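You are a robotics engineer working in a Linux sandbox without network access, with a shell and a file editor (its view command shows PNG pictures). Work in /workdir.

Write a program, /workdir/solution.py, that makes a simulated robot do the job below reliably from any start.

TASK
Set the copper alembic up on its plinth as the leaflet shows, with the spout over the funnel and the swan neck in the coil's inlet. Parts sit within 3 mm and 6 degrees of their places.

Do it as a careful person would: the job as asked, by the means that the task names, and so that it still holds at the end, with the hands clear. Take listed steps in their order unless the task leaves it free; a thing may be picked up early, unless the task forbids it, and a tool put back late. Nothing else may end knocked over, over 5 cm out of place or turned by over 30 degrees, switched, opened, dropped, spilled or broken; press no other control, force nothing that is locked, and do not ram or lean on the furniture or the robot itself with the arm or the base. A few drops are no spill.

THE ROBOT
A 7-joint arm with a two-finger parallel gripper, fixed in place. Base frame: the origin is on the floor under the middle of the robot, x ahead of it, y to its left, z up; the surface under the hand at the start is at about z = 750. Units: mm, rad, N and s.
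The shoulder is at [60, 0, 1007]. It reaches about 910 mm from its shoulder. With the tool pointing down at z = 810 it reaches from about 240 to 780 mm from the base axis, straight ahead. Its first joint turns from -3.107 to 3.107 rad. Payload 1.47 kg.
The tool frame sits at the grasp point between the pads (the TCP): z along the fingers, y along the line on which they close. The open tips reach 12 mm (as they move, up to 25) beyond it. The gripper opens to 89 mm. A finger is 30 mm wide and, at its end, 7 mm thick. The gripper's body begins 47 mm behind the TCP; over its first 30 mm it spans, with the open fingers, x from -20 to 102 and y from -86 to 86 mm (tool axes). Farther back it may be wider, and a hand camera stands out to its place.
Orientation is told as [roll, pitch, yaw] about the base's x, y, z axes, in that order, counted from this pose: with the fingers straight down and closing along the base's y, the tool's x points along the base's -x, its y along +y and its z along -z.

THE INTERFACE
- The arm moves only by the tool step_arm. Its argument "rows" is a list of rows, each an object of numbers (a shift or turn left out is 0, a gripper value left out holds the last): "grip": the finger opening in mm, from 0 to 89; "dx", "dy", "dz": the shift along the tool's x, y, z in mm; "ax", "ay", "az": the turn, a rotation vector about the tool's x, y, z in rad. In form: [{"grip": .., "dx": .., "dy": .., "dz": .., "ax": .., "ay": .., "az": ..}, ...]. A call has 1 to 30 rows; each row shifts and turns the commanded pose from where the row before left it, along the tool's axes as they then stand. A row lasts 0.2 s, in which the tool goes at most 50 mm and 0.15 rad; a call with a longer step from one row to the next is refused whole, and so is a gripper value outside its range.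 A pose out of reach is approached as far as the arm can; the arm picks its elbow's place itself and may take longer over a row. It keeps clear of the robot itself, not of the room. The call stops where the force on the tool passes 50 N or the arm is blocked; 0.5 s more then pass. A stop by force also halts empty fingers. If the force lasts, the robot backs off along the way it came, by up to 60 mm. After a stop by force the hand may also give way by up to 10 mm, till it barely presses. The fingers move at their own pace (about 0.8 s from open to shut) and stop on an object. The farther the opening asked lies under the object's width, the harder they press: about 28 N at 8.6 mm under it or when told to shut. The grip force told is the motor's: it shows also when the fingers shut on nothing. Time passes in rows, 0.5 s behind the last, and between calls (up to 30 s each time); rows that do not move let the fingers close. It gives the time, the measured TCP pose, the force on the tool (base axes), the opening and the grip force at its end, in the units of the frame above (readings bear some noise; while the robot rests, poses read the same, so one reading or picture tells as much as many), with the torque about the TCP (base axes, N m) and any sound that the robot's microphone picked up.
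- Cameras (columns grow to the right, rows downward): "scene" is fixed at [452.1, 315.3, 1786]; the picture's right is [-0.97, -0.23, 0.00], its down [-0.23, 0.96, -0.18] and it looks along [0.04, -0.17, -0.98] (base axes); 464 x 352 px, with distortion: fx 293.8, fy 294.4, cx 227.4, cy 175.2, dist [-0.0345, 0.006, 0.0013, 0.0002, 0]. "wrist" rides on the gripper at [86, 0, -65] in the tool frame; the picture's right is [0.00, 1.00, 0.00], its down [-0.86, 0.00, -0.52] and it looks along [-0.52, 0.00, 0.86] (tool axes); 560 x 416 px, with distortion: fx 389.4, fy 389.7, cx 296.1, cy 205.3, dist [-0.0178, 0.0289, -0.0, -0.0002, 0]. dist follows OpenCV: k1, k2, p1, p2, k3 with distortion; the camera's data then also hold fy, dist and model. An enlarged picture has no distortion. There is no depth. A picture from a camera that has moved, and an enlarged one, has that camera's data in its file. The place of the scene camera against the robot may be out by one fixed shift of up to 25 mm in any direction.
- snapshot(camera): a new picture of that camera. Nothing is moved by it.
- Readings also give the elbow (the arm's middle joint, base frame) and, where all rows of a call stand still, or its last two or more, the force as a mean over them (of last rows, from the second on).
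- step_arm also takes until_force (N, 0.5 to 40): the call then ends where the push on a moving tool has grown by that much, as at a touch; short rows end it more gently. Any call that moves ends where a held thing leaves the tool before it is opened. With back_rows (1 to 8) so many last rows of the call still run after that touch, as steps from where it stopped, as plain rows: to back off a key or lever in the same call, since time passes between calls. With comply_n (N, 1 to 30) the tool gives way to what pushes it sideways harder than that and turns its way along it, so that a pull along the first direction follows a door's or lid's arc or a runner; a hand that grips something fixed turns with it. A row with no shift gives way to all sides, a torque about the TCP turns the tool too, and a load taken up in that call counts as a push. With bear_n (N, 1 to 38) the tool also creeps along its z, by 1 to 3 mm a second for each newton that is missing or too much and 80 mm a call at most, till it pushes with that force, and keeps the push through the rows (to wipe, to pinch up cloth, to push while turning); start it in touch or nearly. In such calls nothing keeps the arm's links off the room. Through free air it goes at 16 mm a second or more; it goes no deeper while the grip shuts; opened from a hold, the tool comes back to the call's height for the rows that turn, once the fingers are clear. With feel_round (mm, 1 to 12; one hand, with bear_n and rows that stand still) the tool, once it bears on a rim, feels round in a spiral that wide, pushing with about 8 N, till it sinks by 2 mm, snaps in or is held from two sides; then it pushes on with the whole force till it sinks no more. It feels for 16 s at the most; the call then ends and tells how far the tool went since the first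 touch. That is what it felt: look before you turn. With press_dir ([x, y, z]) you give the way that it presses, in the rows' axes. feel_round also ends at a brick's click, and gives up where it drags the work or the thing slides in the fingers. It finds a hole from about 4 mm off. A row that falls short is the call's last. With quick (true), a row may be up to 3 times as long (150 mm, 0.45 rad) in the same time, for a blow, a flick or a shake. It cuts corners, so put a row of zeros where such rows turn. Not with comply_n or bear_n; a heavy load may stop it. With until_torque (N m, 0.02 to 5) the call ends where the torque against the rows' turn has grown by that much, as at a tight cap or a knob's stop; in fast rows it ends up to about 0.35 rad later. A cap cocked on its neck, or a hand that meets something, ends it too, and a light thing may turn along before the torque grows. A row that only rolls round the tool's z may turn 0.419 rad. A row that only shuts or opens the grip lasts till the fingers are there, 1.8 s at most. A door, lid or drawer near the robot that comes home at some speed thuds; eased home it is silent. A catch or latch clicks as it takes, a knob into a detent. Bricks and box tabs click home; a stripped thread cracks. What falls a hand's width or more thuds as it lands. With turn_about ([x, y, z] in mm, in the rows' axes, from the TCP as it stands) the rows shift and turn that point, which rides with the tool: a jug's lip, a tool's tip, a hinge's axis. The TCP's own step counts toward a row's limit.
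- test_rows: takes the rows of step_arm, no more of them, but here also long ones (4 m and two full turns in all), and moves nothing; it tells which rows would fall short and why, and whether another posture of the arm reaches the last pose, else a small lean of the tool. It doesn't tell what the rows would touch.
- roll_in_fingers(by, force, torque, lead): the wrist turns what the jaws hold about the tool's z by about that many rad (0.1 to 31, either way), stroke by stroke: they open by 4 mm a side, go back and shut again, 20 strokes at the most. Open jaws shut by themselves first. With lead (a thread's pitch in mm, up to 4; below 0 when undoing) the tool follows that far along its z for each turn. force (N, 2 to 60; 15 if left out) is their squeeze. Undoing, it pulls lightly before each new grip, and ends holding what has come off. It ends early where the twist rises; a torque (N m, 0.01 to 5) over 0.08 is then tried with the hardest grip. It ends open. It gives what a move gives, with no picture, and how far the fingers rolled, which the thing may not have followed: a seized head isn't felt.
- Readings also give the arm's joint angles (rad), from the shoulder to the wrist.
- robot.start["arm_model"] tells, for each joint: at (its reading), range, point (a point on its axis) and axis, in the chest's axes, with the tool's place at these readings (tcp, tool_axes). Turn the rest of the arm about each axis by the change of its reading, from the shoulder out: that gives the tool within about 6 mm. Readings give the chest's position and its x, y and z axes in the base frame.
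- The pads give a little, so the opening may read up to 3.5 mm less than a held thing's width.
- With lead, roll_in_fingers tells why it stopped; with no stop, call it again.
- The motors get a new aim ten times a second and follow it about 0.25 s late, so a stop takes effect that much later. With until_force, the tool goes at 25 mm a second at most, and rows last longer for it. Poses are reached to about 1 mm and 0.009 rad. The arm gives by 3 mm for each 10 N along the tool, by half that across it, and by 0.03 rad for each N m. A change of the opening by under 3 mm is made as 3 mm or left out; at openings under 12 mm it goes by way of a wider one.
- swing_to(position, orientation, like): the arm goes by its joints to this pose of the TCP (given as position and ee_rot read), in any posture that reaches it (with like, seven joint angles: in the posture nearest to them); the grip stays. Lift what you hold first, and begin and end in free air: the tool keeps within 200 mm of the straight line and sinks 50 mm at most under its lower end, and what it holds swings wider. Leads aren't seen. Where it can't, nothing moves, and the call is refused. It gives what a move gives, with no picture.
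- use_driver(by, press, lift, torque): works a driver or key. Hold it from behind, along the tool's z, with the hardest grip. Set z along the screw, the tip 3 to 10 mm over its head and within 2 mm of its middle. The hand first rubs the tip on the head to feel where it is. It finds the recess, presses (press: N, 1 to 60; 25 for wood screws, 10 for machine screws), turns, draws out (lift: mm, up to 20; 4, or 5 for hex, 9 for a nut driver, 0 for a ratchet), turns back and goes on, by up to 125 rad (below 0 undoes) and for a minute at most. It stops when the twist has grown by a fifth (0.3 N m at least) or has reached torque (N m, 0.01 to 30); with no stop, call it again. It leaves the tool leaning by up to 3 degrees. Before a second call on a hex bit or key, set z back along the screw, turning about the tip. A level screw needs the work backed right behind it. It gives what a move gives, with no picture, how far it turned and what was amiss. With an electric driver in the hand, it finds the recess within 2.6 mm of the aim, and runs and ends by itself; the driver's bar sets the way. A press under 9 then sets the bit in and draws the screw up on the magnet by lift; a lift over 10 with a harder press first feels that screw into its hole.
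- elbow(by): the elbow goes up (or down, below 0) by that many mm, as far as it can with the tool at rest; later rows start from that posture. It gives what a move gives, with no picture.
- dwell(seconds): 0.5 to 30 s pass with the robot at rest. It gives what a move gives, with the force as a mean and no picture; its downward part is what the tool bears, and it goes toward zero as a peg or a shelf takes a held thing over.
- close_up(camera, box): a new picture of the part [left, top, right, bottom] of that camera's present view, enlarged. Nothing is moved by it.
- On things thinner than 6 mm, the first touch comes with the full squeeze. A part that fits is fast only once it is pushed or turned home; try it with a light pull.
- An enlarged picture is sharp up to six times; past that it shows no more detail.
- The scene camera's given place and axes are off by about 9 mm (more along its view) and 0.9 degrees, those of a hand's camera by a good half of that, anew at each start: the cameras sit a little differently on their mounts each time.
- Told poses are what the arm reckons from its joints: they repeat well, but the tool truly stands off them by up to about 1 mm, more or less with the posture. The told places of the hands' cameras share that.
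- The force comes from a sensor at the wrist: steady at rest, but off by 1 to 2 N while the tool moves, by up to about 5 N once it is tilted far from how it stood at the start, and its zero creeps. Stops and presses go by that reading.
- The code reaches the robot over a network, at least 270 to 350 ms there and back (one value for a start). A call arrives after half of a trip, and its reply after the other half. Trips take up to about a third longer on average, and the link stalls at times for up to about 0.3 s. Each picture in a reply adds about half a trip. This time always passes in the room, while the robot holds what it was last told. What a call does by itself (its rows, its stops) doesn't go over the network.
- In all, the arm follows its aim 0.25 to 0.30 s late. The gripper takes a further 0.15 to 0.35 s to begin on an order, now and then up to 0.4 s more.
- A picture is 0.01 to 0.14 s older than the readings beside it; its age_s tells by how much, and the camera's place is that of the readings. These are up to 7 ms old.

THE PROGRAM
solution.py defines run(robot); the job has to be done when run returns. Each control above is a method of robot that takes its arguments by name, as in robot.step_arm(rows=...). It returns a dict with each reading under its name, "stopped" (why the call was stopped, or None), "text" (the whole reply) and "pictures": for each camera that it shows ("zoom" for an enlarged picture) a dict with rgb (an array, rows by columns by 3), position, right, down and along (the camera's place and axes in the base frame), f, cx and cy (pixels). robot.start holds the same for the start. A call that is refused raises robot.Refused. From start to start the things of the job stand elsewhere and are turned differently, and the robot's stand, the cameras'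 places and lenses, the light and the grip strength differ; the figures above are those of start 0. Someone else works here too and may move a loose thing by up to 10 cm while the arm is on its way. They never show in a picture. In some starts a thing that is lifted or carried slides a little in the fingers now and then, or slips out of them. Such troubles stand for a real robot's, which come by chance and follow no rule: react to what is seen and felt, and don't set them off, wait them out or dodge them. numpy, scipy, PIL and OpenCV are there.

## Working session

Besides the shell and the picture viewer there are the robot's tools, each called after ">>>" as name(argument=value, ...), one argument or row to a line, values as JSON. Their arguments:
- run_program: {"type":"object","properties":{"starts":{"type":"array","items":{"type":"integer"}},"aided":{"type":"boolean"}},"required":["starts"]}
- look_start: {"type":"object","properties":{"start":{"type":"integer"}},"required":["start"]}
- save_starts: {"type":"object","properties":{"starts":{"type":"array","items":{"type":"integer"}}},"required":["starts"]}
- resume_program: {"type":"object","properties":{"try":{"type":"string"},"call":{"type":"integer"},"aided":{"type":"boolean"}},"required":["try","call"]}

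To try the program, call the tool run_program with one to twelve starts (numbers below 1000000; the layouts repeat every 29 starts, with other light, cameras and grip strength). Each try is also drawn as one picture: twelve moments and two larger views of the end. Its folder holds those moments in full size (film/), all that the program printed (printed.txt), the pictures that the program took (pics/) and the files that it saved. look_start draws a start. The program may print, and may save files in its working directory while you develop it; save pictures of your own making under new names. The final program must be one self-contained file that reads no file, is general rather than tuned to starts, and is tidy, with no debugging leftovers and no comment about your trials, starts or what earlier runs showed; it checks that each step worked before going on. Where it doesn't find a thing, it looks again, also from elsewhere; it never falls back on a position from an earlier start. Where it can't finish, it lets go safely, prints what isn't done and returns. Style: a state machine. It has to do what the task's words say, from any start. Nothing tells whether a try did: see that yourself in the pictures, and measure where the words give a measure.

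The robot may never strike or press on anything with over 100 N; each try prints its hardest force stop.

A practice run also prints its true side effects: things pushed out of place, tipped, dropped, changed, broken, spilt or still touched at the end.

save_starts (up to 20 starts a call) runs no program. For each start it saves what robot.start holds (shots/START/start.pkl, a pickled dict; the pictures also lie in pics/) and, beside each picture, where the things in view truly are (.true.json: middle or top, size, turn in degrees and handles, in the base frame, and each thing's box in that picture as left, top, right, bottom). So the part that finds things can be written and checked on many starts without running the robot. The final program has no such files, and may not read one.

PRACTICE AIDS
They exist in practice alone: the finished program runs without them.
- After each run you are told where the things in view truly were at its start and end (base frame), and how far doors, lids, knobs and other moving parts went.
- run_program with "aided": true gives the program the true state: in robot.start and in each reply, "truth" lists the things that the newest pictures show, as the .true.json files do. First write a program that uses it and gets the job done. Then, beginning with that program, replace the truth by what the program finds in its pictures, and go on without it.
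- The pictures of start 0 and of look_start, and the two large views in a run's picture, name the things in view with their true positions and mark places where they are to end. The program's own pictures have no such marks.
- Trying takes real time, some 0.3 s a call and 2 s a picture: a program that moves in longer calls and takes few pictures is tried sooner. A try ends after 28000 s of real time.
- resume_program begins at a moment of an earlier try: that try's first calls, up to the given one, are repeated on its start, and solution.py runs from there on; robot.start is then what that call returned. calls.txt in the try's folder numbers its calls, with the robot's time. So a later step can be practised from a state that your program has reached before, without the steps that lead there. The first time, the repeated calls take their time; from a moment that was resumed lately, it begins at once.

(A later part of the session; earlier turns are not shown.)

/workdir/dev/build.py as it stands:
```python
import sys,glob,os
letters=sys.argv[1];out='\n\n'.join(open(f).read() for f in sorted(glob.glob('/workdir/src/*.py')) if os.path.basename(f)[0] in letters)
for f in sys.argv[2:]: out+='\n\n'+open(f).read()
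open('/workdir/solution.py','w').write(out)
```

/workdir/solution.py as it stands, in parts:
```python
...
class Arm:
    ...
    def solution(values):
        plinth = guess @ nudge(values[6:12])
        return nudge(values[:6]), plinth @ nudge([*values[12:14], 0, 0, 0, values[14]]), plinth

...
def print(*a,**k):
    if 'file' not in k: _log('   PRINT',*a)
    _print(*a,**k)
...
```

```bash
cd /workdir && cat src/a_geometry.py src/b_solids.py src/e_robot.py
```

```text
"""Set the copper alembic up on its plinth, in the order that its leaflet shows.

The kit is described as simple solids. Their edges are fitted to the hand
camera's pictures to find the plinth, the loose parts and the part that is in
the fingers. Grasps and routes are planned round all that has been seen, and
the state machine at the end of this file sets one part after another.
"""

import copy
import itertools
from collections import Counter
from contextlib import suppress
from dataclasses import dataclass, replace
from functools import cache, cached_property

import cv2
import numpy as np
from scipy.optimize import linear_sum_assignment
from scipy.sparse.csgraph import dijkstra
from scipy.spatial import ConvexHull, cKDTree
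from scipy.spatial.transform import Rotation


# ------------------------------------------------------------------ geometry
# A pose is a 4 x 4 matrix. Lengths are in mm, angles in rad.

X, Y, Z = np.eye(3)


def unit(v):
    v = np.asarray(v, float)
    return v / np.maximum(np.linalg.norm(v, axis=-1, keepdims=True), 1e-12)


def pose(place=(0, 0, 0), axes=np.eye(3)):
    matrix = np.eye(4)
    matrix[:3, :3], matrix[:3, 3] = axes, place
    return matrix


def shift(x, y, z):
    return pose((x, y, z))


def raised(p, height):
    return shift(0, 0, height) @ p


def turn(vector, about=(0, 0, 0)):
    """The turn by a rotation vector about a point."""
    axes = cv2.Rodrigues(np.asarray(vector, float))[0]
    return pose(about - axes @ about, axes)


def spins(count, axis=Z, about=(0, 0, 0)):
    """Even steps of a full turn about an axis."""
    return np.array([turn(2 * np.pi * k / count * axis, about) for k in range(count)])


def inverse(p):
    return pose(-p[:3, :3].T @ p[:3, 3], p[:3, :3].T)


def apply(p, points):
    return np.asarray(points, float) @ p[:3, :3].T + p[:3, 3]


def nudge(step, about=(0, 0, 0)):
    """The motion by three shifts and a rotation vector."""
    return pose(step[:3]) @ turn(step[3:6], about)


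def turn_between(a, b):
    """The rotation vector, in outer axes, that takes pose a to pose b."""
    return Rotation.from_matrix(b[:3, :3] @ a[:3, :3].T).as_rotvec()


def angle_between(a, b):
    return float(np.arccos(np.clip(unit(a) @ unit(b), -1, 1)))


def aligning(a, b):
    """The shortest rotation vector that takes direction a to direction b."""
    axis = np.cross(a, b)
    if np.linalg.norm(axis) < 1e-9:
        axis = np.cross(a, X if abs(a[0]) < 0.9 else Y)
    return unit(axis) * angle_between(a, b)


def heading(angle):
    return np.array([np.cos(angle), np.sin(angle), 0.0])


def blend(a, b, share):
    axes = turn(share * turn_between(a, b))[:3, :3] @ a[:3, :3]
    return pose(a[:3, 3] + share * (b[:3, 3] - a[:3, 3]), axes)


def spaced(length, spacing):
    """Fractions that split a length into even pieces, at their middles."""
    count = max(1, round(length / spacing))
    return (np.arange(count) + 0.5) / count
# -------------------------------------------------------------------- solids
# Each solid tells its signed distance, points on its skin, and the edges that
# an eye sees of it, as rows of point, tangent and weight.

OUTLINE, CREASE = 1.0, 0.5


def edge_rows(points, tangents, weight):
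    rows = np.empty((len(points), 7))
    rows[:, :3], rows[:, 3:6], rows[:, 6] = points, tangents, weight
    return rows


class Lathe:
    """A solid of revolution; its (radius, height) profile runs anticlockwise."""

    CELL, BORDER = 0.2, 4.0

    def __init__(self, profile, colour, frame=np.eye(4), stripes=()):
        self.profile, self.colour = np.array(profile, float), colour
        self.frame, self.stripes = frame, stripes
        self.sides = np.roll(self.profile, -1, 0) - self.profile
        self.normals = unit(self.sides[:, ::-1] * (1, -1))

    @cached_property
    def table(self):
        """The lowest corner of a grid over radius and height, and the signed distances on it."""
        low = np.array([0, self.profile[:, 1].min() - self.BORDER])
        high = self.profile.max(0) + self.BORDER
        grid = np.stack(np.meshgrid(*(np.arange(a, b, self.CELL) for a, b in zip(low, high)),
                                    indexing="ij"), -1)
        gap, inside = np.full(grid.shape[:2], np.inf), np.zeros(grid.shape[:2], bool)
        for start, side in zip(self.profile, self.sides):
            away = grid - start
            if start[0] > 0 or side[0] != 0:
                share = np.clip(away @ side / (side @ side), 0, 1)
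                gap = np.minimum(gap, np.linalg.norm(away - share[..., None] * side, axis=-1))
            if side[1] != 0:
                share = (away[..., 1] + 1e-6) / side[1]
                inside ^= (share >= 0) & (share < 1) & (away[..., 0] < share * side[0])
        return low, np.where(inside, -gap, gap).astype(np.float32)

    def distance(self, points):
        low, table = self.table
        local = apply(inverse(self.frame), points)
        r, z = np.hypot(local[..., 0], local[..., 1]) / self.CELL, (local[..., 2] - low[1]) / self.CELL
        i, j = np.minimum(r, table.shape[0] - 1), np.clip(z, 0, table.shape[1] - 1)
        return table[(i + 0.5).astype(int), (j + 0.5).astype(int)] + self.CELL * np.hypot(r - i, z - j)

    def skin(self, spacing):
        rings = [start + share * side for start, side in zip(self.profile, self.sides)
                 for share in spaced(np.linalg.norm(side), spacing) - spaced(np.linalg.norm(side), spacing)[0]]
        return apply(self.frame, np.vstack([self.circle(r, z, spacing)[0] for r, z in rings]))

    @staticmethod
    def circle(r, z, spacing):
        angle = 2 * np.pi * spaced(2 * np.pi * r, min(spacing, max(r / 2, 0.1)))
        outward = np.c_[np.cos(angle), np.sin(angle), 0 * angle]
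        return r * outward + z * Z, outward

    def edges(self, eye, spacing):
        eye = apply(inverse(self.frame), eye)
        reach, bearing, rows = np.hypot(*eye[:2]), np.arctan2(eye[1], eye[0]), []
        for k, ((r, z), side, normal) in enumerate(zip(self.profile, self.sides, self.normals)):
            before = self.normals[k - 1]
            if r > 0:
                points, outward = self.circle(r, z, spacing)
                across, up = outward @ eye - r, eye[2] - z
                faces = [n[0] * across + n[1] * up > 0 for n in (before, normal)]
                convex = before[0] * normal[1] > before[1] * normal[0]
                weight = np.where(faces[0] != faces[1], OUTLINE * convex,
                                  CREASE * (faces[0] & (before @ normal < 0.75)))
                rows.append(edge_rows(points, outward[:, [1, 0, 2]] * (-1, 1, 0), weight))
            if normal[0] > 0.05:
                cosine = (r - normal[1] * (eye[2] - z) / normal[0]) / max(reach, 1e-6)
                if abs(cosine) < 1:
                    along = (r, z) + spaced(np.linalg.norm(side), spacing)[:, None] * side
                    for sign in (-1, 1):
                        basis = np.array([heading(bearing + sign * np.arccos(cosine)), Z])
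                        weight = OUTLINE * min(1, np.linalg.norm(side) / spacing)
                        rows.append(edge_rows(along @ basis, unit(side) @ basis, weight))
        for r, z in self.stripes:
            points, outward = self.circle(r, z, spacing)
            rows.append(edge_rows(points, outward[:, [1, 0, 2]] * (-1, 1, 0), OUTLINE * (outward @ eye > r)))
        rows = np.vstack(rows)
        return edge_rows(apply(self.frame, rows[:, :3]), rows[:, 3:6] @ self.frame[:3, :3].T, rows[:, 6])


class Tube:
    """A round pipe along a chain of points."""

    CELL = 0.7

    def __init__(self, path, radius, colour):
        self.path, self.radius, self.colour = np.array(path, float), radius, colour

    def stations(self, spacing):
        """Evenly spaced points on the pipe's middle line, and its direction at each."""
        sides = np.diff(self.path, axis=0)
        marks = np.r_[0, np.cumsum(np.linalg.norm(sides, axis=1))]
        at = spaced(marks[-1], spacing) * marks[-1]
        k = np.searchsorted(marks, at) - 1
        return self.path[k] + (at - marks[k])[:, None] * unit(sides)[k], unit(sides)[k]

    @cached_property
    def table(self):
        """The lowest corner of a grid round the pipe, and the signed distances on it."""
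        low, high = self.path.min(0) - self.radius - 3, self.path.max(0) + self.radius + 3
        grid = np.stack(np.meshgrid(*(np.arange(a, b, self.CELL) for a, b in zip(low, high)),
                                    indexing="ij"), -1)
        return low, (cKDTree(self.stations(1.0)[0]).query(grid)[0] - self.radius).astype(np.float32)

    def distance(self, points):
        low, table = self.table
        cell = (points - low) / self.CELL
        kept = np.clip(cell, 0, np.array(table.shape) - 1)
        i, j, k = np.moveaxis((kept + 0.5).astype(int), -1, 0)
        return table[i, j, k] + 0.3 + self.CELL * np.linalg.norm(cell - kept, axis=-1)

    def skin(self, spacing):
        centres, along = self.stations(spacing)
        u = unit(np.cross(along, (0.3, 0.9, 0.2)))
        v = np.cross(along, u)
        return np.vstack([centres + self.radius * (np.cos(a) * u + np.sin(a) * v)
                          for a in np.arange(6) * np.pi / 3])

    def edges(self, eye, spacing):
        centres, along = self.stations(spacing)
        aside = self.radius * unit(np.cross(along, eye - centres))
        return np.vstack([edge_rows(centres + sign * aside, along, OUTLINE) for sign in (-1, 1)])


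class Box:
    """A block between two corners."""

    def __init__(self, low, high, colour=None, frame=np.eye(4)):
        self.half, self.colour = np.abs(np.subtract(high, low)) / 2, colour
        self.frame = frame @ pose(np.add(low, high) / 2)

    def distance(self, points):
        out = np.abs(apply(inverse(self.frame), points)) - self.half
        a, b, c = np.moveaxis(out, -1, 0)
        return (np.sqrt(np.maximum(a, 0) ** 2 + np.maximum(b, 0) ** 2 + np.maximum(c, 0) ** 2)
                + np.minimum(np.maximum(np.maximum(a, b), c), 0))

    def skin(self, spacing):
        ticks = [np.linspace(-h, h, int(np.ceil(2 * h / spacing)) + 1) for h in self.half]
        grid = np.stack(np.meshgrid(*ticks), -1).reshape(-1, 3)
        return apply(self.frame, grid[(np.abs(grid) > self.half - 1e-6).any(1)])

    def edges(self, eye, spacing):
        eye, rows = apply(inverse(self.frame), eye), []
        for k, a, b in itertools.product(range(3), (-1, 1), (-1, 1)):
            i, j = (k + 1) % 3, (k + 2) % 3
            seen = int(a * eye[i] > self.half[i]) + int(b * eye[j] > self.half[j])
            if seen:
                shares = spaced(2 * self.half[k], spacing)
                points = np.tile(self.half, (len(shares), 1))
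                points[:, i] *= a
                points[:, j] *= b
                points[:, k] *= 2 * shares - 1
                rows.append(edge_rows(apply(self.frame, points), self.frame[:3, k],
                                      OUTLINE if seen == 1 else CREASE))
        return np.vstack(rows) if rows else np.empty((0, 7))


class Shape:
    """A rigid union of solids; grain is the spacing of the points on its skin."""

    GRAZE = 0.3

    def __init__(self, *solids, grain=4.0):
        self.solids, self.grain = solids, grain

    @cached_property
    def skin(self):
        return np.vstack([solid.skin(self.grain) for solid in self.solids])

    @cached_property
    def fine_skin(self):
        return np.vstack([solid.skin(0.6 * self.grain) for solid in self.solids])

    @cached_property
    def middle(self):
        return (self.skin.min(0) + self.skin.max(0)) / 2

    @cached_property
    def centroid(self):
        return self.skin.mean(0)

    @cached_property
    def radius(self):
        return np.linalg.norm(self.skin - self.middle, axis=1).max()

    def distance(self, points):
        return np.min([solid.distance(points) for solid in self.solids], axis=0)

    def hides(self, points, eye):
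        """Which points lie behind the shape, seen from the eye; a ray that only grazes it passes."""
        rays = unit(eye - points)
        nearest = np.einsum("ij,ij->i", self.middle - points, rays)
        chord = (self.radius - self.GRAZE) ** 2 - ((self.middle - points) ** 2).sum(1) + nearest ** 2
        chord = np.sqrt(np.maximum(chord, 0))
        at = np.maximum(nearest - chord, 0.6)
        end = np.minimum(nearest + chord, np.linalg.norm(eye - points, axis=1))
        hidden, live = np.zeros(len(points), bool), np.flatnonzero(at < end)
        ahead = 0.9 * np.arange(6)
        while len(live):
            gap = self.distance(points[live, None] + (at[live, None] + ahead)[..., None] * rays[live, None])
            hidden[live] = (gap < -self.GRAZE).any(1)
            at[live] += ahead[-1] + np.maximum(0.9, 0.7 * (gap[:, -1] + self.GRAZE))
            live = live[~hidden[live] & (at[live] < end[live])]
        return hidden

    def edges(self, eye, spacing):
        rows = np.vstack([solid.edges(eye, spacing) for solid in self.solids])
        rows = rows[rows[:, 6] > 0]
        rows = rows[self.distance(rows[:, :3]) > -0.4]
        return rows[~self.hides(rows[:, :3], eye)]
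# ------------------------------------------------------- the hand and the arm

OPEN = 89.0
TOOL_AT_REST = np.diag([-1.0, 1.0, -1.0])
CAMERA = pose((86, 0, -65), np.array([[0, 1, 0], -unit((0.856, 0, 0.517)), unit((-0.517, 0, 0.856))]).T)
SHOULDER = np.array([60.0, 0.0, 1007.0])
UPPER_ARM, FOREARM, WRIST = (52.5, 293.0), (-77.5, 342.5), (76.0, 246.8)
ARM_RADIUS = 62.0


def fingertip(gap):
    """How far the tips stand beyond the TCP; the fingers swing on 55 mm links."""
    return np.sqrt(55 ** 2 - (gap / 2 - 9) ** 2) - 30


class Hand:
    """The gripper and its camera at one opening, as blocks in the tool's frame."""

    def __init__(self, gap):
        tip, pad = fingertip(gap), gap / 2
        self.blocks = np.array([
            [(-15, pad, tip - 38), (15, pad + 7, tip)],
            [(-15, pad + 4, tip - 38), (15, pad + 13, tip - 19)],
            [(-18, pad + 3, tip - 58), (18, pad + 24, tip - 34)],
            [(-19, pad - 8, -80), (19, pad + 41, tip - 50)],
            [(-21, -52, -80), (21, 52, -47)],
            [(-50, -55, -160), (45, 55, -77)],
            [(66, -22, -100), (108, 22, -46)],
            [(30, -14, -150), (95, 14, -70)]], np.float32)
        grown = self.blocks + np.outer(np.arange(len(self.blocks)) > 2, (-3, 3))[..., None]
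        corners = grown[:, list(itertools.product((0, 1), repeat=3)), np.arange(3)].reshape(-1, 3)
        self.corners = np.r_[corners, corners * (1, -1, 1)]
        self.fingers = np.r_[self.blocks[:4], self.blocks[:4, ::-1] * (1, -1, 1)]
        self.fingers = np.stack([self.fingers.min(1) - 1.0, self.fingers.max(1) + 1.0])

    def hides(self, points, eye):
        """Which points lie behind the fingers, seen from the eye."""
        crossings = (self.fingers[:, :, None] - eye) / (points - eye + 1e-9)
        return (crossings.min(0).max(-1) < np.minimum(crossings.max(0).min(-1), 1)).any(0)

    def room(self, points):
        """The distance to the nearest of some points, up to 40 mm."""
        x, y, z = points.T
        near = (z > -200) & (z < 65) & (x > -90) & (x < 150) & (np.abs(y) < 125)
        points = np.array([x[near], np.abs(y[near]), z[near]], np.float32)[:, None]
        out = np.maximum(self.blocks[:, 0].T[..., None] - points, points - self.blocks[:, 1].T[..., None])
        return float(np.sqrt((np.maximum(out, 0) ** 2).sum(0).min(initial=1600)))


@cache
def hand(gap):
    return Hand(gap)


def solve_arm(tools):
    """Joint angles with the elbow up for tool poses, the room left to the limits, and the arm's joints."""
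    tools = np.asarray(tools).reshape(-1, 4, 4)
    along, place = tools[:, :3, 2], tools[:, :3, 3] - SHOULDER
    upper, fore = np.hypot(*UPPER_ARM), np.hypot(*FOREARM)
    forearm = unit(unit(place * (1, 1, 0)) - 0.3 * Z)
    for _ in range(25):
        hinge = unit(np.cross(forearm, along))
        inward = np.cross(hinge, along)
        wrist = place - WRIST[1] * along + WRIST[0] * inward
        span, outward = np.linalg.norm(wrist, axis=1), unit(wrist * (1, 1, 0))
        bend = np.arccos(np.clip((span ** 2 - upper ** 2 - fore ** 2) / (2 * upper * fore), -1, 1))
        lean = np.arccos(wrist[:, 2] / span) - np.arctan2(fore * np.sin(bend), upper + fore * np.cos(bend))
        pitch = lean + bend - np.arctan2(*FOREARM)
        before = forearm
        forearm = unit(0.3 * forearm + np.sin(pitch)[:, None] * outward + np.cos(pitch)[:, None] * Z)
    level = np.cross(Z, outward)
    shoulder = lean - np.arctan2(*UPPER_ARM)

    def dot(a, b):
        return (a * b).sum(1)

    joints = np.c_[np.arctan2(outward[:, 1], outward[:, 0]), shoulder, 0 * span, pitch - shoulder,
                   np.arctan2(-dot(hinge, np.cross(level, forearm)), dot(hinge, level)),
                   np.arccos(np.clip(dot(forearm, along), -1, 1)),
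                   np.arctan2(-dot(tools[:, :3, 0], hinge), -dot(tools[:, :3, 0], inward))]
    room = np.min([(upper + fore - 6 - span) / 60, 3.0 - joints[:, 3], 1.9 - np.abs(joints[:, 4]),
                   joints[:, 5] - 0.3, 2.8 - joints[:, 5], 2.85 - np.abs(joints[:, 6]),
                   (np.hypot(*wrist[:, :2].T) - 130) / 100, 1 - 200 * np.linalg.norm(forearm - before, axis=1)],
                  axis=0)
    elbow = upper * (np.sin(lean)[:, None] * outward + np.cos(lean)[:, None] * Z)
    return joints, room, SHOULDER + np.stack([elbow, wrist, place - WRIST[1] * along, place - 170 * along], 1)


def tool_at(joints):
    """The tool's pose at joint angles."""
    swivel, shoulder, swerve, elbow, roll, pitch, twist = joints
    upper_arm = turn(swivel * Z) @ turn(shoulder * Y) @ turn(swerve * Z) @ shift(UPPER_ARM[0], 0, UPPER_ARM[1])
    forearm = turn(elbow * Y) @ shift(FOREARM[0], 0, FOREARM[1]) @ turn(roll * Z)
    wrist = turn(pitch * Y) @ shift(-WRIST[0], 0, WRIST[1]) @ turn((twist + np.pi) * Z)
    return pose(SHOULDER) @ upper_arm @ forearm @ wrist


def tool_of(reading):
    return pose(reading["position"], Rotation.from_euler("xyz", reading["ee_rot"]).as_matrix() @ TOOL_AT_REST)


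def rows_along(poses):
    """The step_arm rows that lead through a chain of tool poses."""
    rows = []
    for a, b in itertools.pairwise(poses):
        step = inverse(a) @ b
        numbers = np.r_[step[:3, 3], turn_between(np.eye(4), step)]
        rows.append(dict(zip(("dx", "dy", "dz", "ax", "ay", "az"), map(float, numbers))))
    return rows
```

```bash
cd /workdir && cat src/d_fitting.py src/h_board.py
```

```text
# -------------------------------------------------------------- edge fitting


class View:
    """A picture without distortion, its camera's told and true pose, and the screens that ride with the camera."""

    def __init__(self, picture):
        self.f, self.centre = picture["f"], np.array([picture["cx"], picture["cy"]])
        self.rgb = picture["rgb"]
        if "dist" in picture:
            told = np.array([[self.f, 0, self.centre[0]], [0, picture["fy"], self.centre[1]], [0, 0, 1]])
            ideal = told.copy()
            ideal[1, 1] = self.f
            maps = cv2.initUndistortRectifyMap(told, np.array(picture["dist"], float), None, ideal,
                                               self.rgb.shape[1::-1], cv2.CV_32FC1)
            self.rgb = cv2.remap(self.rgb, *maps, cv2.INTER_CUBIC, borderMode=cv2.BORDER_REPLICATE)
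        axes = Rotation.from_matrix(np.c_[picture["right"], picture["down"], picture["along"]])
        self.told = pose(picture["position"], axes.as_matrix())
        self.pose = self.told
        self.size = np.array(self.rgb.shape[1::-1])
        self.screens = []

    @cached_property
    def tones(self):
        return cv2.GaussianBlur(np.sqrt(self.rgb.astype(np.float32) + 12), (0, 0), 0.8)

    def pixels(self, local):
        return self.centre + self.f * local[..., :2] / np.maximum(local[..., 2:], 1e-3)

    def project(self, points):
        return self.pixels(apply(inverse(self.pose), points))

    def covers(self, pixels, border=2):
        return ((pixels > border) & (pixels < self.size - 1 - border)).all(-1)

    def rays(self, pixels):
        flat = (np.asarray(pixels, float) - self.centre) / self.f
        return np.concatenate([flat, np.ones_like(flat[..., :1])], -1) @ self.pose[:3, :3].T

    def screened(self, points, others=()):
        """Which points the hand or the given (shape, pose) pairs hide."""
        hidden = np.zeros(len(points), bool)
        for shape, place in [*((s, self.pose @ p) for s, p in self.screens), *others]:
            back, live = inverse(place), ~hidden
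            hidden[live] = shape.hides(apply(back, points[live]), apply(back, self.pose[:3, 3]))
        return hidden


def sample(image, pixels):
    pixels = pixels.astype(np.float32)
    return cv2.remap(image, pixels[..., 0], pixels[..., 1], cv2.INTER_LINEAR,
                     borderMode=cv2.BORDER_REPLICATE)


def visible_edges(view, shape, place, spacing, others=()):
    rows = shape.edges(apply(inverse(place), view.pose[:3, 3]), spacing)
    rows = rows[view.covers(view.project(apply(place, rows[:, :3])), 4)]
    return rows[~view.screened(apply(place, rows[:, :3]), others)]


def edginess(view, shape, place, slides):
    """How much of a shape's outline lies on edges of a picture, for each of some small slides."""
    rows, middle = visible_edges(view, shape, place, 2.5), apply(place, shape.middle)
    if not len(rows):
        return 0.0
    points = view.project(apply(place, rows[:, :3]))
    across = unit(view.project(apply(place, rows[:, :3] + 0.1 * rows[:, 3:6])) - points)[:, ::-1] * (1, -1)
    points = points + (view.project(middle + slides) - view.project(middle))[:, None]
    step = ((sample(view.tones, points + across) - sample(view.tones, points - across)) ** 2).sum(-1) / 4
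    return step / (step + Match.FAINT ** 2) @ rows[:, 6] / rows[:, 6].sum()


class Match:
    """The picture's edges that lie within reach of a shape's edges."""

    PEAKS, FAINT = 5, 0.22

    def __init__(self, view, rows, relative, reach):
        self.view, self.points, self.weights = view, rows[:, :3], rows[:, 6]
        local = apply(relative, self.points)
        self.origin = view.pixels(local)
        self.scale = view.f / np.median(local[:, 2])
        along = view.pixels(local + 0.1 * rows[:, 3:6] @ relative[:3, :3].T) - self.origin
        self.weights = self.weights * np.minimum(1, np.linalg.norm(along, axis=1) / (0.07 * self.scale))
        along = unit(along)
        self.across = along[:, ::-1] * (1, -1)
        span = int(np.ceil(reach * self.scale)) + 3
        steps = np.arange(-span, span + 1)
        line = self.origin[:, None] + steps[:, None] * self.across[:, None]
        strips = [sample(view.tones, line + k * along[:, None]) for k in (-1.5, 0, 1.5)]
        tones = sum(strips) / 3
        slope = np.linalg.norm(tones[:, 2:] - tones[:, :-2], axis=-1) / 2
        lengthwise = np.linalg.norm(strips[2] - strips[0], axis=-1)[:, 2:-2] / 3
        left, mid, right = slope[:, :-2], slope[:, 1:-1], slope[:, 2:]
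        offsets = steps[2:-2] + 0.5 * (left - right) / np.minimum(left + right - 2 * mid, -1e-6)
        strength = np.maximum(mid - 1.5 * lengthwise, 0) ** 2
        strength = strength / (strength + self.FAINT ** 2)
        strength *= (mid > left) & (mid >= right) & view.covers(line[:, 2:-2])
        best = np.argsort(-strength * np.exp(-0.5 * (steps[2:-2] / span) ** 2), axis=1)[:, :self.PEAKS]
        self.strength = np.take_along_axis(strength, best, 1)
        self.offsets = np.where(self.strength > 0, np.take_along_axis(offsets, best, 1), 0)

    def travel(self, relative):
        """How far each point has gone across its edge, in pixels."""
        return ((self.view.pixels(apply(relative, self.points)) - self.origin) * self.across).sum(1)

    def pull(self, relative, blur):
        """Each point's wanted move in mm, its weight and its support."""
        miss = (self.offsets - self.travel(relative)[:, None]) / self.scale
        width = max(blur, 0.7 / self.scale)
        votes = self.strength * np.exp(-0.5 * (miss / width) ** 2)
        total = votes.sum(1)
        return ((votes * miss).sum(1) / (total + 1e-9), self.weights * total / (total + 0.3) / width ** 2,
                votes.max(1))


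@dataclass
class Fit:
    """Fitted values, the share of the shapes' edges that the pictures show, and those edges' length."""
    values: np.ndarray
    support: float
    length: float


def fit_edges(pairs, poses_of, leeway, blurs, spacing, others=()):
    """Find the values at which shapes best lie on the edges of pictures.

    pairs lists (view, shape); poses_of(values) gives a (camera pose, shape
    pose) for each. leeway is each value's prior spread about zero, and blurs
    are the ever finer distances in mm over which edges attract.
    """
    leeway = np.asarray(leeway, float)
    values = np.zeros(len(leeway))

    def relatives(v):
        return [inverse(camera) @ place for camera, place in poses_of(v)]

    for blur in blurs:
        matches = {}
        for k, ((view, shape), (camera, place)) in enumerate(zip(pairs, poses_of(values))):
            rows = visible_edges(view, shape, view.pose @ inverse(camera) @ place, spacing,
                                 [other for other in others if other[0] is not shape])
            if len(rows) > 5:
                matches[k] = Match(view, rows, inverse(camera) @ place, 3 * blur)
        if not matches:
            return Fit(values, 0.0, 0.0)
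        now = relatives(values)
        moved = [relatives(values + 1e-4 * e) for e in np.eye(len(values))]
        slopes = {k: np.array([m.travel(r[k]) - m.travel(now[k]) for r in moved]).T / (1e-4 * m.scale)
                  for k, m in matches.items()}
        for _ in range(6):
            normal, force = np.diag(leeway ** -2.0), -values / leeway ** 2
            for k, match in matches.items():
                miss, weight, _ = match.pull(now[k], blur)
                weighted = slopes[k].T * weight * spacing / 8
                normal += weighted @ slopes[k]
                force += weighted @ miss
            values = values + 1.4 * np.linalg.solve(normal, force)
            now = relatives(values)
    count = sum(m.weights.sum() for m in matches.values())
    support = sum(m.weights @ m.pull(now[k], blurs[-1])[2] for k, m in matches.items())
    return Fit(values, support / count, count * spacing)


def fit_pose(views, shape, guess, leeway, blurs, spacing=1.5, others=(), about=None):
    """Refine a pose; leeway holds three shifts and three turns in outer axes, about the middle or a point."""
    about = apply(guess, shape.middle) if about is None else about

    def poses_of(values):
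        place = nudge(values, about) @ guess
        return [(view.pose, place) for view in views]

    fit = fit_edges([(view, shape) for view in views], poses_of, leeway, blurs, spacing, others)
    return nudge(fit.values, about) @ guess, fit


def fit_group(views, things, about, others):
    """The level shift and turn about a point that brings (shape, pose) pairs onto the pictures' edges.

    It is a small one, unless the things have plainly been pushed.
    """
    def motion(values):
        return nudge([*values[:2], 0, 0, 0, values[2]], about)

    def poses_of(values):
        moved = motion(values)
        return [(view.pose, moved @ place) for view in views for _, place in things]

    pairs = [(view, shape) for view in views for shape, _ in things]
    fit = fit_edges(pairs, poses_of, (1, 1, 0.002), (1.5, 0.8, 0.4), 2.0, others)
    if fit.support < 0.25:
        pushed = fit_edges(pairs, poses_of, (8, 8, 0.02), (7, 4, 2.5, 1.5, 0.8, 0.4), 2.0, others)
        fit = pushed if pushed.support > fit.support + 0.2 else fit
    return motion(fit.values), fit


def own_support(views, shape, place, others):
    """The share of a shape's edges that pictures show, leaving out those that the other things would explain."""
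    votes = count = 0
    for view in views:
        known = [view.project(apply(at, visible_edges(view, other, at, 1.0, others)[:, :3])) for other, at in others]
        rows, relative = visible_edges(view, shape, place, 1.5, others), inverse(view.pose) @ place
        rows = rows[cKDTree(np.vstack(known)).query(view.project(apply(place, rows[:, :3])))[0] > 3]
        if len(rows) > 5:
            match = Match(view, rows, relative, 3)
            votes, count = votes + match.weights @ match.pull(relative, 1)[2], count + match.weights.sum()
    return votes / max(count, 1)


def fit_spoke(view, place):
    """Turn the coil about its axis till its spoke lies on a bright streak of a picture."""
    places = place @ spins(360)
    red = sample(view.tones, view.project([apply(turned, SPOKE) for turned in places]))[..., 0].mean(1)
    streak = 2 * red - np.roll(red, 25) - np.roll(red, -25)
    return places[sum(np.roll(streak, k) for k in range(-5, 6)).argmax()]


def fit_spout(views, place):
    """Turn the bucket about its axis till its spout lies on a yellow streak between two edges."""
    places, scores = place @ spins(180), 0
    for view in views:
        pixels = view.project([apply(turned, SPOUT.solids[0].stations(1.5)[0][3:20]) for turned in places])
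        yellow = np.log(sample(view.tones, pixels)) @ (0, 1, -1)
        streak = (yellow - np.maximum(np.roll(yellow, 6, 0), np.roll(yellow, -6, 0))).mean(1)
        edges = np.hstack([edginess(view, SPOUT, turned, np.zeros((1, 3))) for turned in places])
        scores += np.maximum(streak, 0) * edges ** 2
    return places[scores.argmax()]


def facing(dial, eye):
    """The cosine of the angle between a dial's axis and the way to an eye."""
    return dial[:3, 2] @ unit(eye - dial[:3, 3])


def tick_contrast(view, dial):
    """How strongly the dial's sixteenths of a turn are marked on the side that a picture shows."""
    angles, depth = np.linspace(-2.3, 2.3, 120), 6.2 * np.sign(facing(dial, view.pose[:3, 3]))
    rings = [np.c_[r * np.sin(angles), r * np.cos(angles), 0 * angles + depth] for r in (9.5, 10.5, 11.5)]
    tones = sample(view.tones, view.project(apply(dial, rings))).mean(-1)
    ripple = (tones / tones.mean() - 1) * np.hanning(len(angles))
    return np.abs(ripple @ np.exp(16j * angles)).max() / len(angles)
# ---------------------------------------------------------- finding the board

TABLE_HEIGHT = 750.0


def ground_grid(frame, low, high, cell, z):
    """The points of a level grid in a frame, as rows (y) by columns (x)."""
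    xs, ys = np.meshgrid(np.arange(low[0], high[0], cell), np.arange(low[1], high[1], cell))
    return apply(frame, np.stack([xs, ys, np.full_like(xs, z)], -1))


def greenness(rgb):
    """How green each pixel is, counted from the greenest stretch so that a colour cast does not matter."""
    logs = np.log(cv2.GaussianBlur(rgb, (0, 0), 1.0).astype(np.float32) + 6)
    green = logs[..., 1] - logs[..., 0]
    return np.clip(green - np.percentile(green, 95).astype(np.float32) + 0.2, -0.3, 0.3)


def spot_plinth(view):
    """The plinth's pose from one picture, as a dark slab on the green mat, or None."""
    cell, frame = 3.0, shift(*view.pose[:2, 3], TABLE_HEIGHT - TABLE_Z)
    green, best = greenness(view.rgb), (-np.inf, None)
    stamp = np.full((51, 111), 1 / (51 * 111 - 33 * 93), np.float32)
    stamp[9:-9, 9:-9] = -1 / (33 * 93)
    for angle in np.arange(0, np.pi, 0.06):
        grid = ground_grid(frame @ turn(angle * Z), (-650, -650), (650, 650), cell, 0)
        pixels = view.project(grid)
        score = cv2.filter2D(sample(green, pixels) * view.covers(pixels), -1, stamp)
        if score.max() > best[0]:
            best = score.max(), pose(grid.reshape(-1, 3)[score.argmax()]) @ turn(angle * Z)
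    fits = [fit_pose([view], PLINTH, best[1] @ turn(flip * Z), (8, 8, 6, 0.01, 0.01, 0.04), (5, 3, 1.5, 1), 3.0)
            for flip in (0, np.pi)]
    place, fit = max(fits, key=lambda found: found[1].support)
    return place if best[0] > 0.2 and fit.support > 0.4 else None


def calibrate(views, guess):
    """The camera's seat on its mount and the poses of the board and the plinth."""
    def solution(values):
        plinth = guess @ nudge(values[6:12])
        return nudge(values[:6]), plinth @ nudge([*values[12:14], 0, 0, 0, values[14]]), plinth

    def poses_of(values):
        mount, board, plinth = solution(values)
        return [(view.told @ mount, plinth if shape is PLINTH else board) for view, shape in pairs]

    pairs = list(itertools.product(views, (PLINTH, MAT_SHEET, HOLDERS)))
    leeway = (4, 4, 7, 0.01, 0.01, 0.01, 8, 8, 4, 0.002, 0.002, 0.02, 1, 1, 0.005)
    fit = fit_edges(pairs, poses_of, leeway, (7, 4, 2.5, 1.5, 0.8, 0.5, 0.4), 4.0)
    return *solution(fit.values), fit
```

```bash
cd /workdir && cat src/i_survey.py
```

```text
# ---------------------------------------------------------- finding the parts

# Each material's colours against the mat's, as middle and spread of the
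# logarithms of green, red over green and green over blue.
PALETTE = (
    (MAT, (-0.1, 0.0, 0.0), (0.3, 0.035, 0.035)),
    (TABLE, (0.1, 0.235, 0.03), (0.25, 0.03, 0.035)),
    (BEECH, (-0.05, 0.31, 0.2), (0.25, 0.045, 0.05)),
    (WALNUT, (-0.45, 0.37, 0.08), (0.15, 0.03, 0.045)),
    (COPPER, (-0.6, 0.62, 0.38), (0.4, 0.17, 0.13)),
    (COPPER, (-1.3, 1.1, 0.7), (0.5, 0.3, 0.3)),
    (BRASS, (-0.05, 0.32, 0.52), (0.35, 0.07, 0.2)),
    (IRON, (-0.95, 0.12, -0.07), (0.3, 0.05, 0.05)),
    (STEEL, (0.0, 0.135, -0.07), (0.28, 0.04, 0.035)),
    (AMBER, (-0.8, 0.42, 0.07), (0.35, 0.17, 0.08)),
    (PAPER, (0.0, 0.15, 0.03), (0.25, 0.035, 0.035)))


@dataclass
class Sighting:
    """Where a part seems to lie; it is doubtful if another way of lying fits nearly as well."""
    part: Part
    place: np.ndarray
    score: float
    doubtful: bool = False

    @cached_property
    def middle(self):
        return apply(self.place, self.part.shape.centroid)


def tints_of(view):
    logs = np.log(cv2.GaussianBlur(view.rgb, (0, 0), 0.8).astype(np.float32) + 6)
    return np.stack([logs[..., 1], logs[..., 0] - logs[..., 1], logs[..., 1] - logs[..., 2]], -1)


def mat_tint(views, board):
    """The mat's colour in the pictures."""
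    grid = ground_grid(board, (-360, -205), (360, 110), 6, MAT_Z)
    mat = np.vstack([sample(tints_of(view), view.project(grid))[view.covers(view.project(grid))] for view in views])
    return np.median(mat[mat[:, 1] < np.percentile(mat[:, 1], 10) + 0.05], axis=0)


def materials(view, mat):
    """How likely each pixel is to show each material."""
    tints = tints_of(view) - mat
    odds = np.zeros((10, *tints.shape[:2]), np.float32)
    for material, middle, spread in PALETTE:
        misfit = (((tints - np.float32(middle)) / np.float32(spread)) ** 2).sum(-1)
        odds[material] += (1 + misfit / 8) ** -5.5 / np.prod(spread)
    return odds / odds.sum(0)


def blot(size, pixels, radius):
    """A mask that joins dense points into their silhouette."""
    mask = np.zeros(size[::-1], np.uint8)
    columns, rows = np.round(pixels[((pixels >= 0) & (pixels < np.subtract(size, 1))).all(1)]).astype(int).T
    mask[rows, columns] = 1
    return cv2.morphologyEx(mask, cv2.MORPH_CLOSE, disc(radius))


def cut(image, corner, size):
    """A window of an image, which may reach beyond it."""
    return cv2.warpAffine(image, np.float32([[1, 0, -corner[0]], [0, 1, -corner[1]]]), tuple(map(int, size)),
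                          flags=cv2.INTER_NEAREST)


def disc(radius):
    return cv2.getStructuringElement(cv2.MORPH_ELLIPSE, (2 * round(radius) + 1,) * 2)


def resting_tilts(part):
    """The tilts about its x axis at which a part is looked for."""
    return np.radians([0, 90, -90] if part.flat else [0, 68, 90, 112, 180] + [-68, -90, -112] * (part.folds == 1))


def settled(board, shape, place):
    """The pose, raised or lowered till the shape touches the table, the board or the plinth."""
    points = apply(inverse(board) @ place, shape.skin)
    ground = np.where(BOARD.distance(points * (1, 1, 0) + (TABLE_Z + 4) * Z) < 0, MAT_Z, TABLE_Z)
    ground[(np.abs(points[:, :2]) < PLINTH.solids[0].half[:2]).all(1)] = 0
    return pose((ground - points[:, 2]).max() * Z) @ place


class Survey:
    """Pictures of the board, and the search for things in them."""

    CELL, LOW, HIGH = 2.5, (-500, -300), (480, 380)

    def __init__(self, views, board, mat):
        self.views, self.board = views, board
        self.materials = [materials(view, mat) for view in views]
        self.seen = []
        for view, odds in zip(views, self.materials):
            pixels = np.stack(np.meshgrid(*(np.arange(0, n, 4) + 2 for n in view.size)), -1)
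            fingers = view.screened(view.pose[:3, 3] + 300 * view.rays(pixels).reshape(-1, 3))
            fingers = cv2.dilate(fingers.reshape(pixels.shape[:2]).astype(np.uint8), disc(1))
            grey = (sample(cv2.blur(odds[[STEEL, PAPER, IRON]].sum(0), (5, 5)), pixels) > 0.4).astype(np.uint8)
            floor = cv2.morphologyEx(grey, cv2.MORPH_OPEN, disc(12 * view.f / (view.pose[2, 3] - TABLE_HEIGHT)))
            self.seen.append(1 - cv2.resize((fingers | floor).astype(np.float32), tuple(view.size)))
        self.explain(BENCH, board)

    @staticmethod
    def silhouette(view, shape, place, fine=False):
        """A shape's mask in a picture: its corner, the mask and the pixels per mm."""
        scale = view.f / np.linalg.norm(apply(place, shape.middle) - view.pose[:3, 3])
        pixels = view.project(apply(place, shape.fine_skin if fine else shape.skin))
        low = np.floor(np.clip(pixels.min(0), -view.size, view.size) - 10 * scale).astype(int)
        high = np.clip(pixels.max(0) + 10 * scale, low + 2, 2 * view.size).astype(int)
        return low, blot(high - low, pixels - low, shape.grain * scale), scale

    def explain(self, shape, place, margin=2.0):
        """Take a thing as known, so that it is not mistaken for another."""
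        for view, seen in zip(self.views, self.seen):
            corner, mask, scale = self.silhouette(view, shape, place, fine=True)
            seen *= 1 - cut(cv2.dilate(mask, disc(margin * scale)), -corner, view.size)

    def chart(self, colours, z, masked=True):
        """A level map of how likely the given materials are, over all pictures."""
        grid, total, weight = ground_grid(self.board, self.LOW, self.HIGH, self.CELL, z), 0, 0.3
        for view, odds, seen in zip(self.views, self.materials, self.seen):
            pixels = view.project(grid)
            shown = view.covers(pixels) * (sample(seen, pixels) if masked else 1)
            total, weight = total + shown * sample(odds[colours].sum(0), pixels), weight + shown
        return (total / weight).astype(np.float32), grid

    def stamp(self, points):
        """A filter that answers to the points' outline seen from above."""
        half = int(np.abs(points[:, :2]).max() / self.CELL) + 8
        inside = blot((2 * half + 1,) * 2, points[:, :2] / self.CELL + half, 2)
        around = cv2.dilate(inside, disc(6)) - cv2.dilate(inside, disc(1))
        return (inside / inside.sum() - around / around.sum()).astype(np.float32)

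    def guesses(self, part, tilt, count):
        """Likely poses of a part that rests at a tilt."""
        headings = [0.0] if part.folds > 1 and not np.sin(tilt).round(2) else np.arange(24) * np.pi / 12
        turns = [turn(angle * Z) @ turn(tilt * X) @ pose(-part.shape.centroid) for angle in headings]
        chart, grid = self.chart(part.colours, MAT_Z - apply(turns[0], part.shape.skin)[:, 2].min())
        scores = np.array([cv2.filter2D(chart, -1, self.stamp(apply(turned, part.shape.skin)),
                                        borderType=cv2.BORDER_CONSTANT) for turned in turns])
        best = scores.max(0)
        for _ in range(count):
            row, column = np.unravel_index(best.argmax(), best.shape)
            if best[row, column] < 0.1:
                return
            cv2.circle(best, (int(column), int(row)), round(28 / self.CELL), 0, -1)
            local, here = apply(inverse(self.board), grid[row, column]), scores[:, row, column]
            outward = local * (1, 1, 0) - np.clip(local, (-345, -190, 0), (345, 95, 0))
            leans = [np.eye(4)]
            if 8 < np.linalg.norm(outward) < 55:
                leans.append(turn(0.28 * np.cross(Z, unit(outward))))
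            crests = np.flatnonzero((here >= np.roll(here, 1)) & (here >= np.roll(here, -1)))
            crests = crests[np.argsort(-here[crests])][:3]
            for k, lean in itertools.product({*crests, (crests[0] + 12) % len(turns)}, leans):
                yield settled(self.board, part.shape, self.board @ pose(local) @ lean @ turns[k])

    def likeness(self, part, place, slides):
        """How well a part's silhouettes cover the pixels of its colours, for each of a grid of slides."""
        middle, common, either = apply(place, part.shape.middle), 0 * slides[..., 0], 1.0
        for view, odds, seen in zip(self.views, self.materials, self.seen):
            if view.covers(view.project(middle)):
                corner, mask, scale = self.silhouette(view, part.shape, place)
                pad = int(2 * slides.max() * scale) + 1
                window = corner - pad, np.add(mask.shape[::-1], 2 * pad)
                shown = cut(seen, *window)
                likely = shown * sum(cut(odds[colour], *window) for colour in part.colours)
                moves = view.project(middle + slides) - view.project(middle) + pad
                inside, around, area = (
                    sample(cv2.matchTemplate(image, stamp.astype(np.float32), cv2.TM_CCORR), moves)
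                    for image, stamp in ((likely, mask), (likely, cv2.dilate(mask, disc(7 * scale)) - mask),
                                         (shown, mask)))
                common, either = common + inside, either + area + around + 0.03 * mask.sum()
        return (common / either).ravel()

    def align(self, part, place, views=()):
        """Slide a part to where it best covers its colours, and lies on the edges of any given pictures."""
        slides = ground_grid(np.eye(4), (-12, -12), (12.1, 12.1), 1.5, 0)
        scores, slides = self.likeness(part, place, slides), slides.reshape(-1, 3)
        if views:
            scores = scores * sum(edginess(view, part.shape, place, slides) for view in views)
        return Sighting(part, pose(slides[scores.argmax()]) @ place, scores.max())

    def spin(self, part, place):
        """Turn a part about its axis till each of its solids lies on its own colour."""
        places = place @ np.array([turn(angle * Z) for angle in np.arange(72) * np.pi / 36])
        scores = np.zeros(len(places))
        for solid in part.shape.solids:
            points = np.array([apply(turned, solid.skin(6.0)) for turned in places])
            for view, odds, seen in zip(self.views, self.materials, self.seen):
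                pixels = view.project(points)
                shown = sample(seen, pixels) * view.covers(pixels)
                scores += ((sample(odds[solid.colour], pixels) - 0.3) * shown).mean(1)
        return places[scores.argmax()]

    def judge(self, rough):
        """Fit a sighting to the pictures' edges and score it by edges and colours."""
        part, place = rough.part, rough.place
        if part.folds == 1 and not part.flat and place[2, 2] > 0.8:
            place = self.spin(part, place)
        views = [view for view in self.views
                 if view.covers(view.project(rough.middle), 10) and not view.screened(rough.middle[None])[0]]
        views = sorted(views, key=lambda view: np.linalg.norm(view.pose[:3, 3] - rough.middle))[:4]
        place = self.align(part, place, views).place
        place, fit = fit_pose(views, part.shape, place, (2.5, 2.5, 2, 0.1, 0.1, 0.15), (2.2, 1.4, 0.8), 2.5)
        odds = 1 - 0.06 * (1 - rough.place[2, 2])
        likeness = max(0, *self.likeness(part, place, np.zeros((1, 1, 3))))
        return Sighting(part, place, odds * np.sqrt(fit.support * likeness))

    def spots(self, parts, strictness):
        """For each spot where something lies, the best sighting of each part that it may be."""
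        rough = [self.align(part, guess) for part in parts for tilt in resting_tilts(part)
                 for guess in self.guesses(part, tilt, 3 + sum(other.colours[0] in part.colours for other in parts))]
        rough.sort(key=lambda sighting: -sighting.score)
        while rough and rough[0].score > 0.27 * strictness:
            near = [np.linalg.norm(sighting.middle - rough[0].middle) < 28 for sighting in rough]
            here, spot = list(itertools.compress(rough, near)), {}
            rough = [sighting for sighting, taken in zip(rough, near) if not taken]
            for part in parts:
                likely = [sighting for sighting in here
                          if sighting.part is part and sighting.score > 0.7 * strictness * here[0].score]
                upright = [sighting for sighting in likely if sighting.place[2, 2] > 0.9]
                fallen = [sighting for sighting in likely if sighting.place[2, 2] <= 0.9
                          and sighting.score > 0.9 * strictness * likely[0].score]
                if likely:
                    judged = map(self.judge, upright[:3] + fallen[:4 + 6 // len(parts)])
                    best, *rivals = sorted(judged, key=lambda sighting: -sighting.score)
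                    best.doubtful = any(rival.score > 0.9 * best.score and rival.place[:3, 2] @ best.place[:3, 2] < 0.8
                                        for rival in rivals)
                    spot[part.name] = best
            yield spot

    def leaflet(self):
        """The leaflet's pose, from where its foot ends the table's bare wood."""
        chart, grid = self.chart([STEEL, PAPER], TABLE_Z, masked=False)
        bare = self.chart([TABLE], TABLE_Z, masked=False)[0]
        best, half = (-np.inf, None), 100
        cells = (np.stack(np.meshgrid(*[np.arange(-half, half + 1)] * 2, [0]), -1)[:, :, 0]) * self.CELL
        for angle in np.arange(-0.6, 0.61, 0.03):
            x, y, _ = np.moveaxis(apply(turn(-angle * Z), cells), -1, 0)
            inside = (np.abs(x) < 210) & (y > 0) & (y < 20)
            around = (np.abs(x) < 250) & (np.abs(y) < 20) & ~inside
            score = cv2.filter2D(chart - bare, -1, (inside / inside.sum() - around / around.sum()).astype(np.float32),
                                 borderType=cv2.BORDER_CONSTANT)
            score[apply(inverse(self.board), grid)[..., 1] < 120] = -1
            if score.max() > best[0]:
                best = score.max(), pose(grid.reshape(-1, 3)[score.argmax()], self.board[:3, :3]) @ turn(angle * Z)
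        leeway = (8, 8, 0.1, 1e-3, 1e-3, 0.03)
        return fit_pose(self.views, LEAFLET, best[1], leeway, (12, 8, 5, 3, 1.5), 6.0)[0]

    def find(self, parts, strictness, mirages):
        """Sightings of those of the parts that the pictures show, each on a spot of its own.

        A sighting counts for less at a mirage: a point where a close look has shown nothing.
        """
        def merit(seen):
            return seen.score * 0.85 ** sum(np.linalg.norm(seen.middle - mirage) < 25 for mirage in mirages)

        spots = list(self.spots(parts, strictness))
        scores = np.array([[merit(spot[part.name]) if part.name in spot else 0 for spot in spots] for part in parts])
        return [spots[k][parts[row].name]
                for row, k in zip(*linear_sum_assignment(np.maximum(scores, 0.33 * strictness), maximize=True))
                if scores[row, k] > 0.36 * strictness]
```

```bash
cd /workdir && cp -r src /tmp/src_033 && python dev/build.py abcdefghijklm && wc solution.py && awk 'length>120' solution.py | wc -l && grep -n -i "open(\|pickle\|truth\|debug\|todo\|trial\|start [0-9]\|run 0" solution.py; python - <<'EOF'
import ast,re
from collections import Counter
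src=open('/workdir/solution.py').read();t=ast.parse(src)
words=Counter(re.findall(r'[A-Za-z_]\w*',src))
names=set()
for n in ast.walk(t):
    if isinstance(n,(ast.FunctionDef,ast.ClassDef)): names.add(n.name)
    if isinstance(n,ast.Name) and isinstance(n.ctx,ast.Store): names.add(n.id)
    if isinstance(n,ast.Attribute) and isinstance(n.ctx,ast.Store): names.add(n.attr)
    if isinstance(n,ast.alias): names.add(n.asname or n.name)
    if isinstance(n,ast.arg): names.add(n.arg)
print('used once:',[n for n in names if words[n]<2])
EOF
python -m pyflakes solution.py 2>&1 | head; grep -n "print(" solution.py
```

```text
  2367  13969 117241 solution.py
0
used once: []
python3.13: No module named pyflakes
1946:        print(f"The {part.name} is not where it was.")
2100:                print(f"{state.__name__}: {trouble}")
2105:        print("Not on its seat: " + ", ".join(amiss) if amiss else "The alembic is set up.")
2224:        print(f"The {part.name} cannot be reached as it lies.")
```

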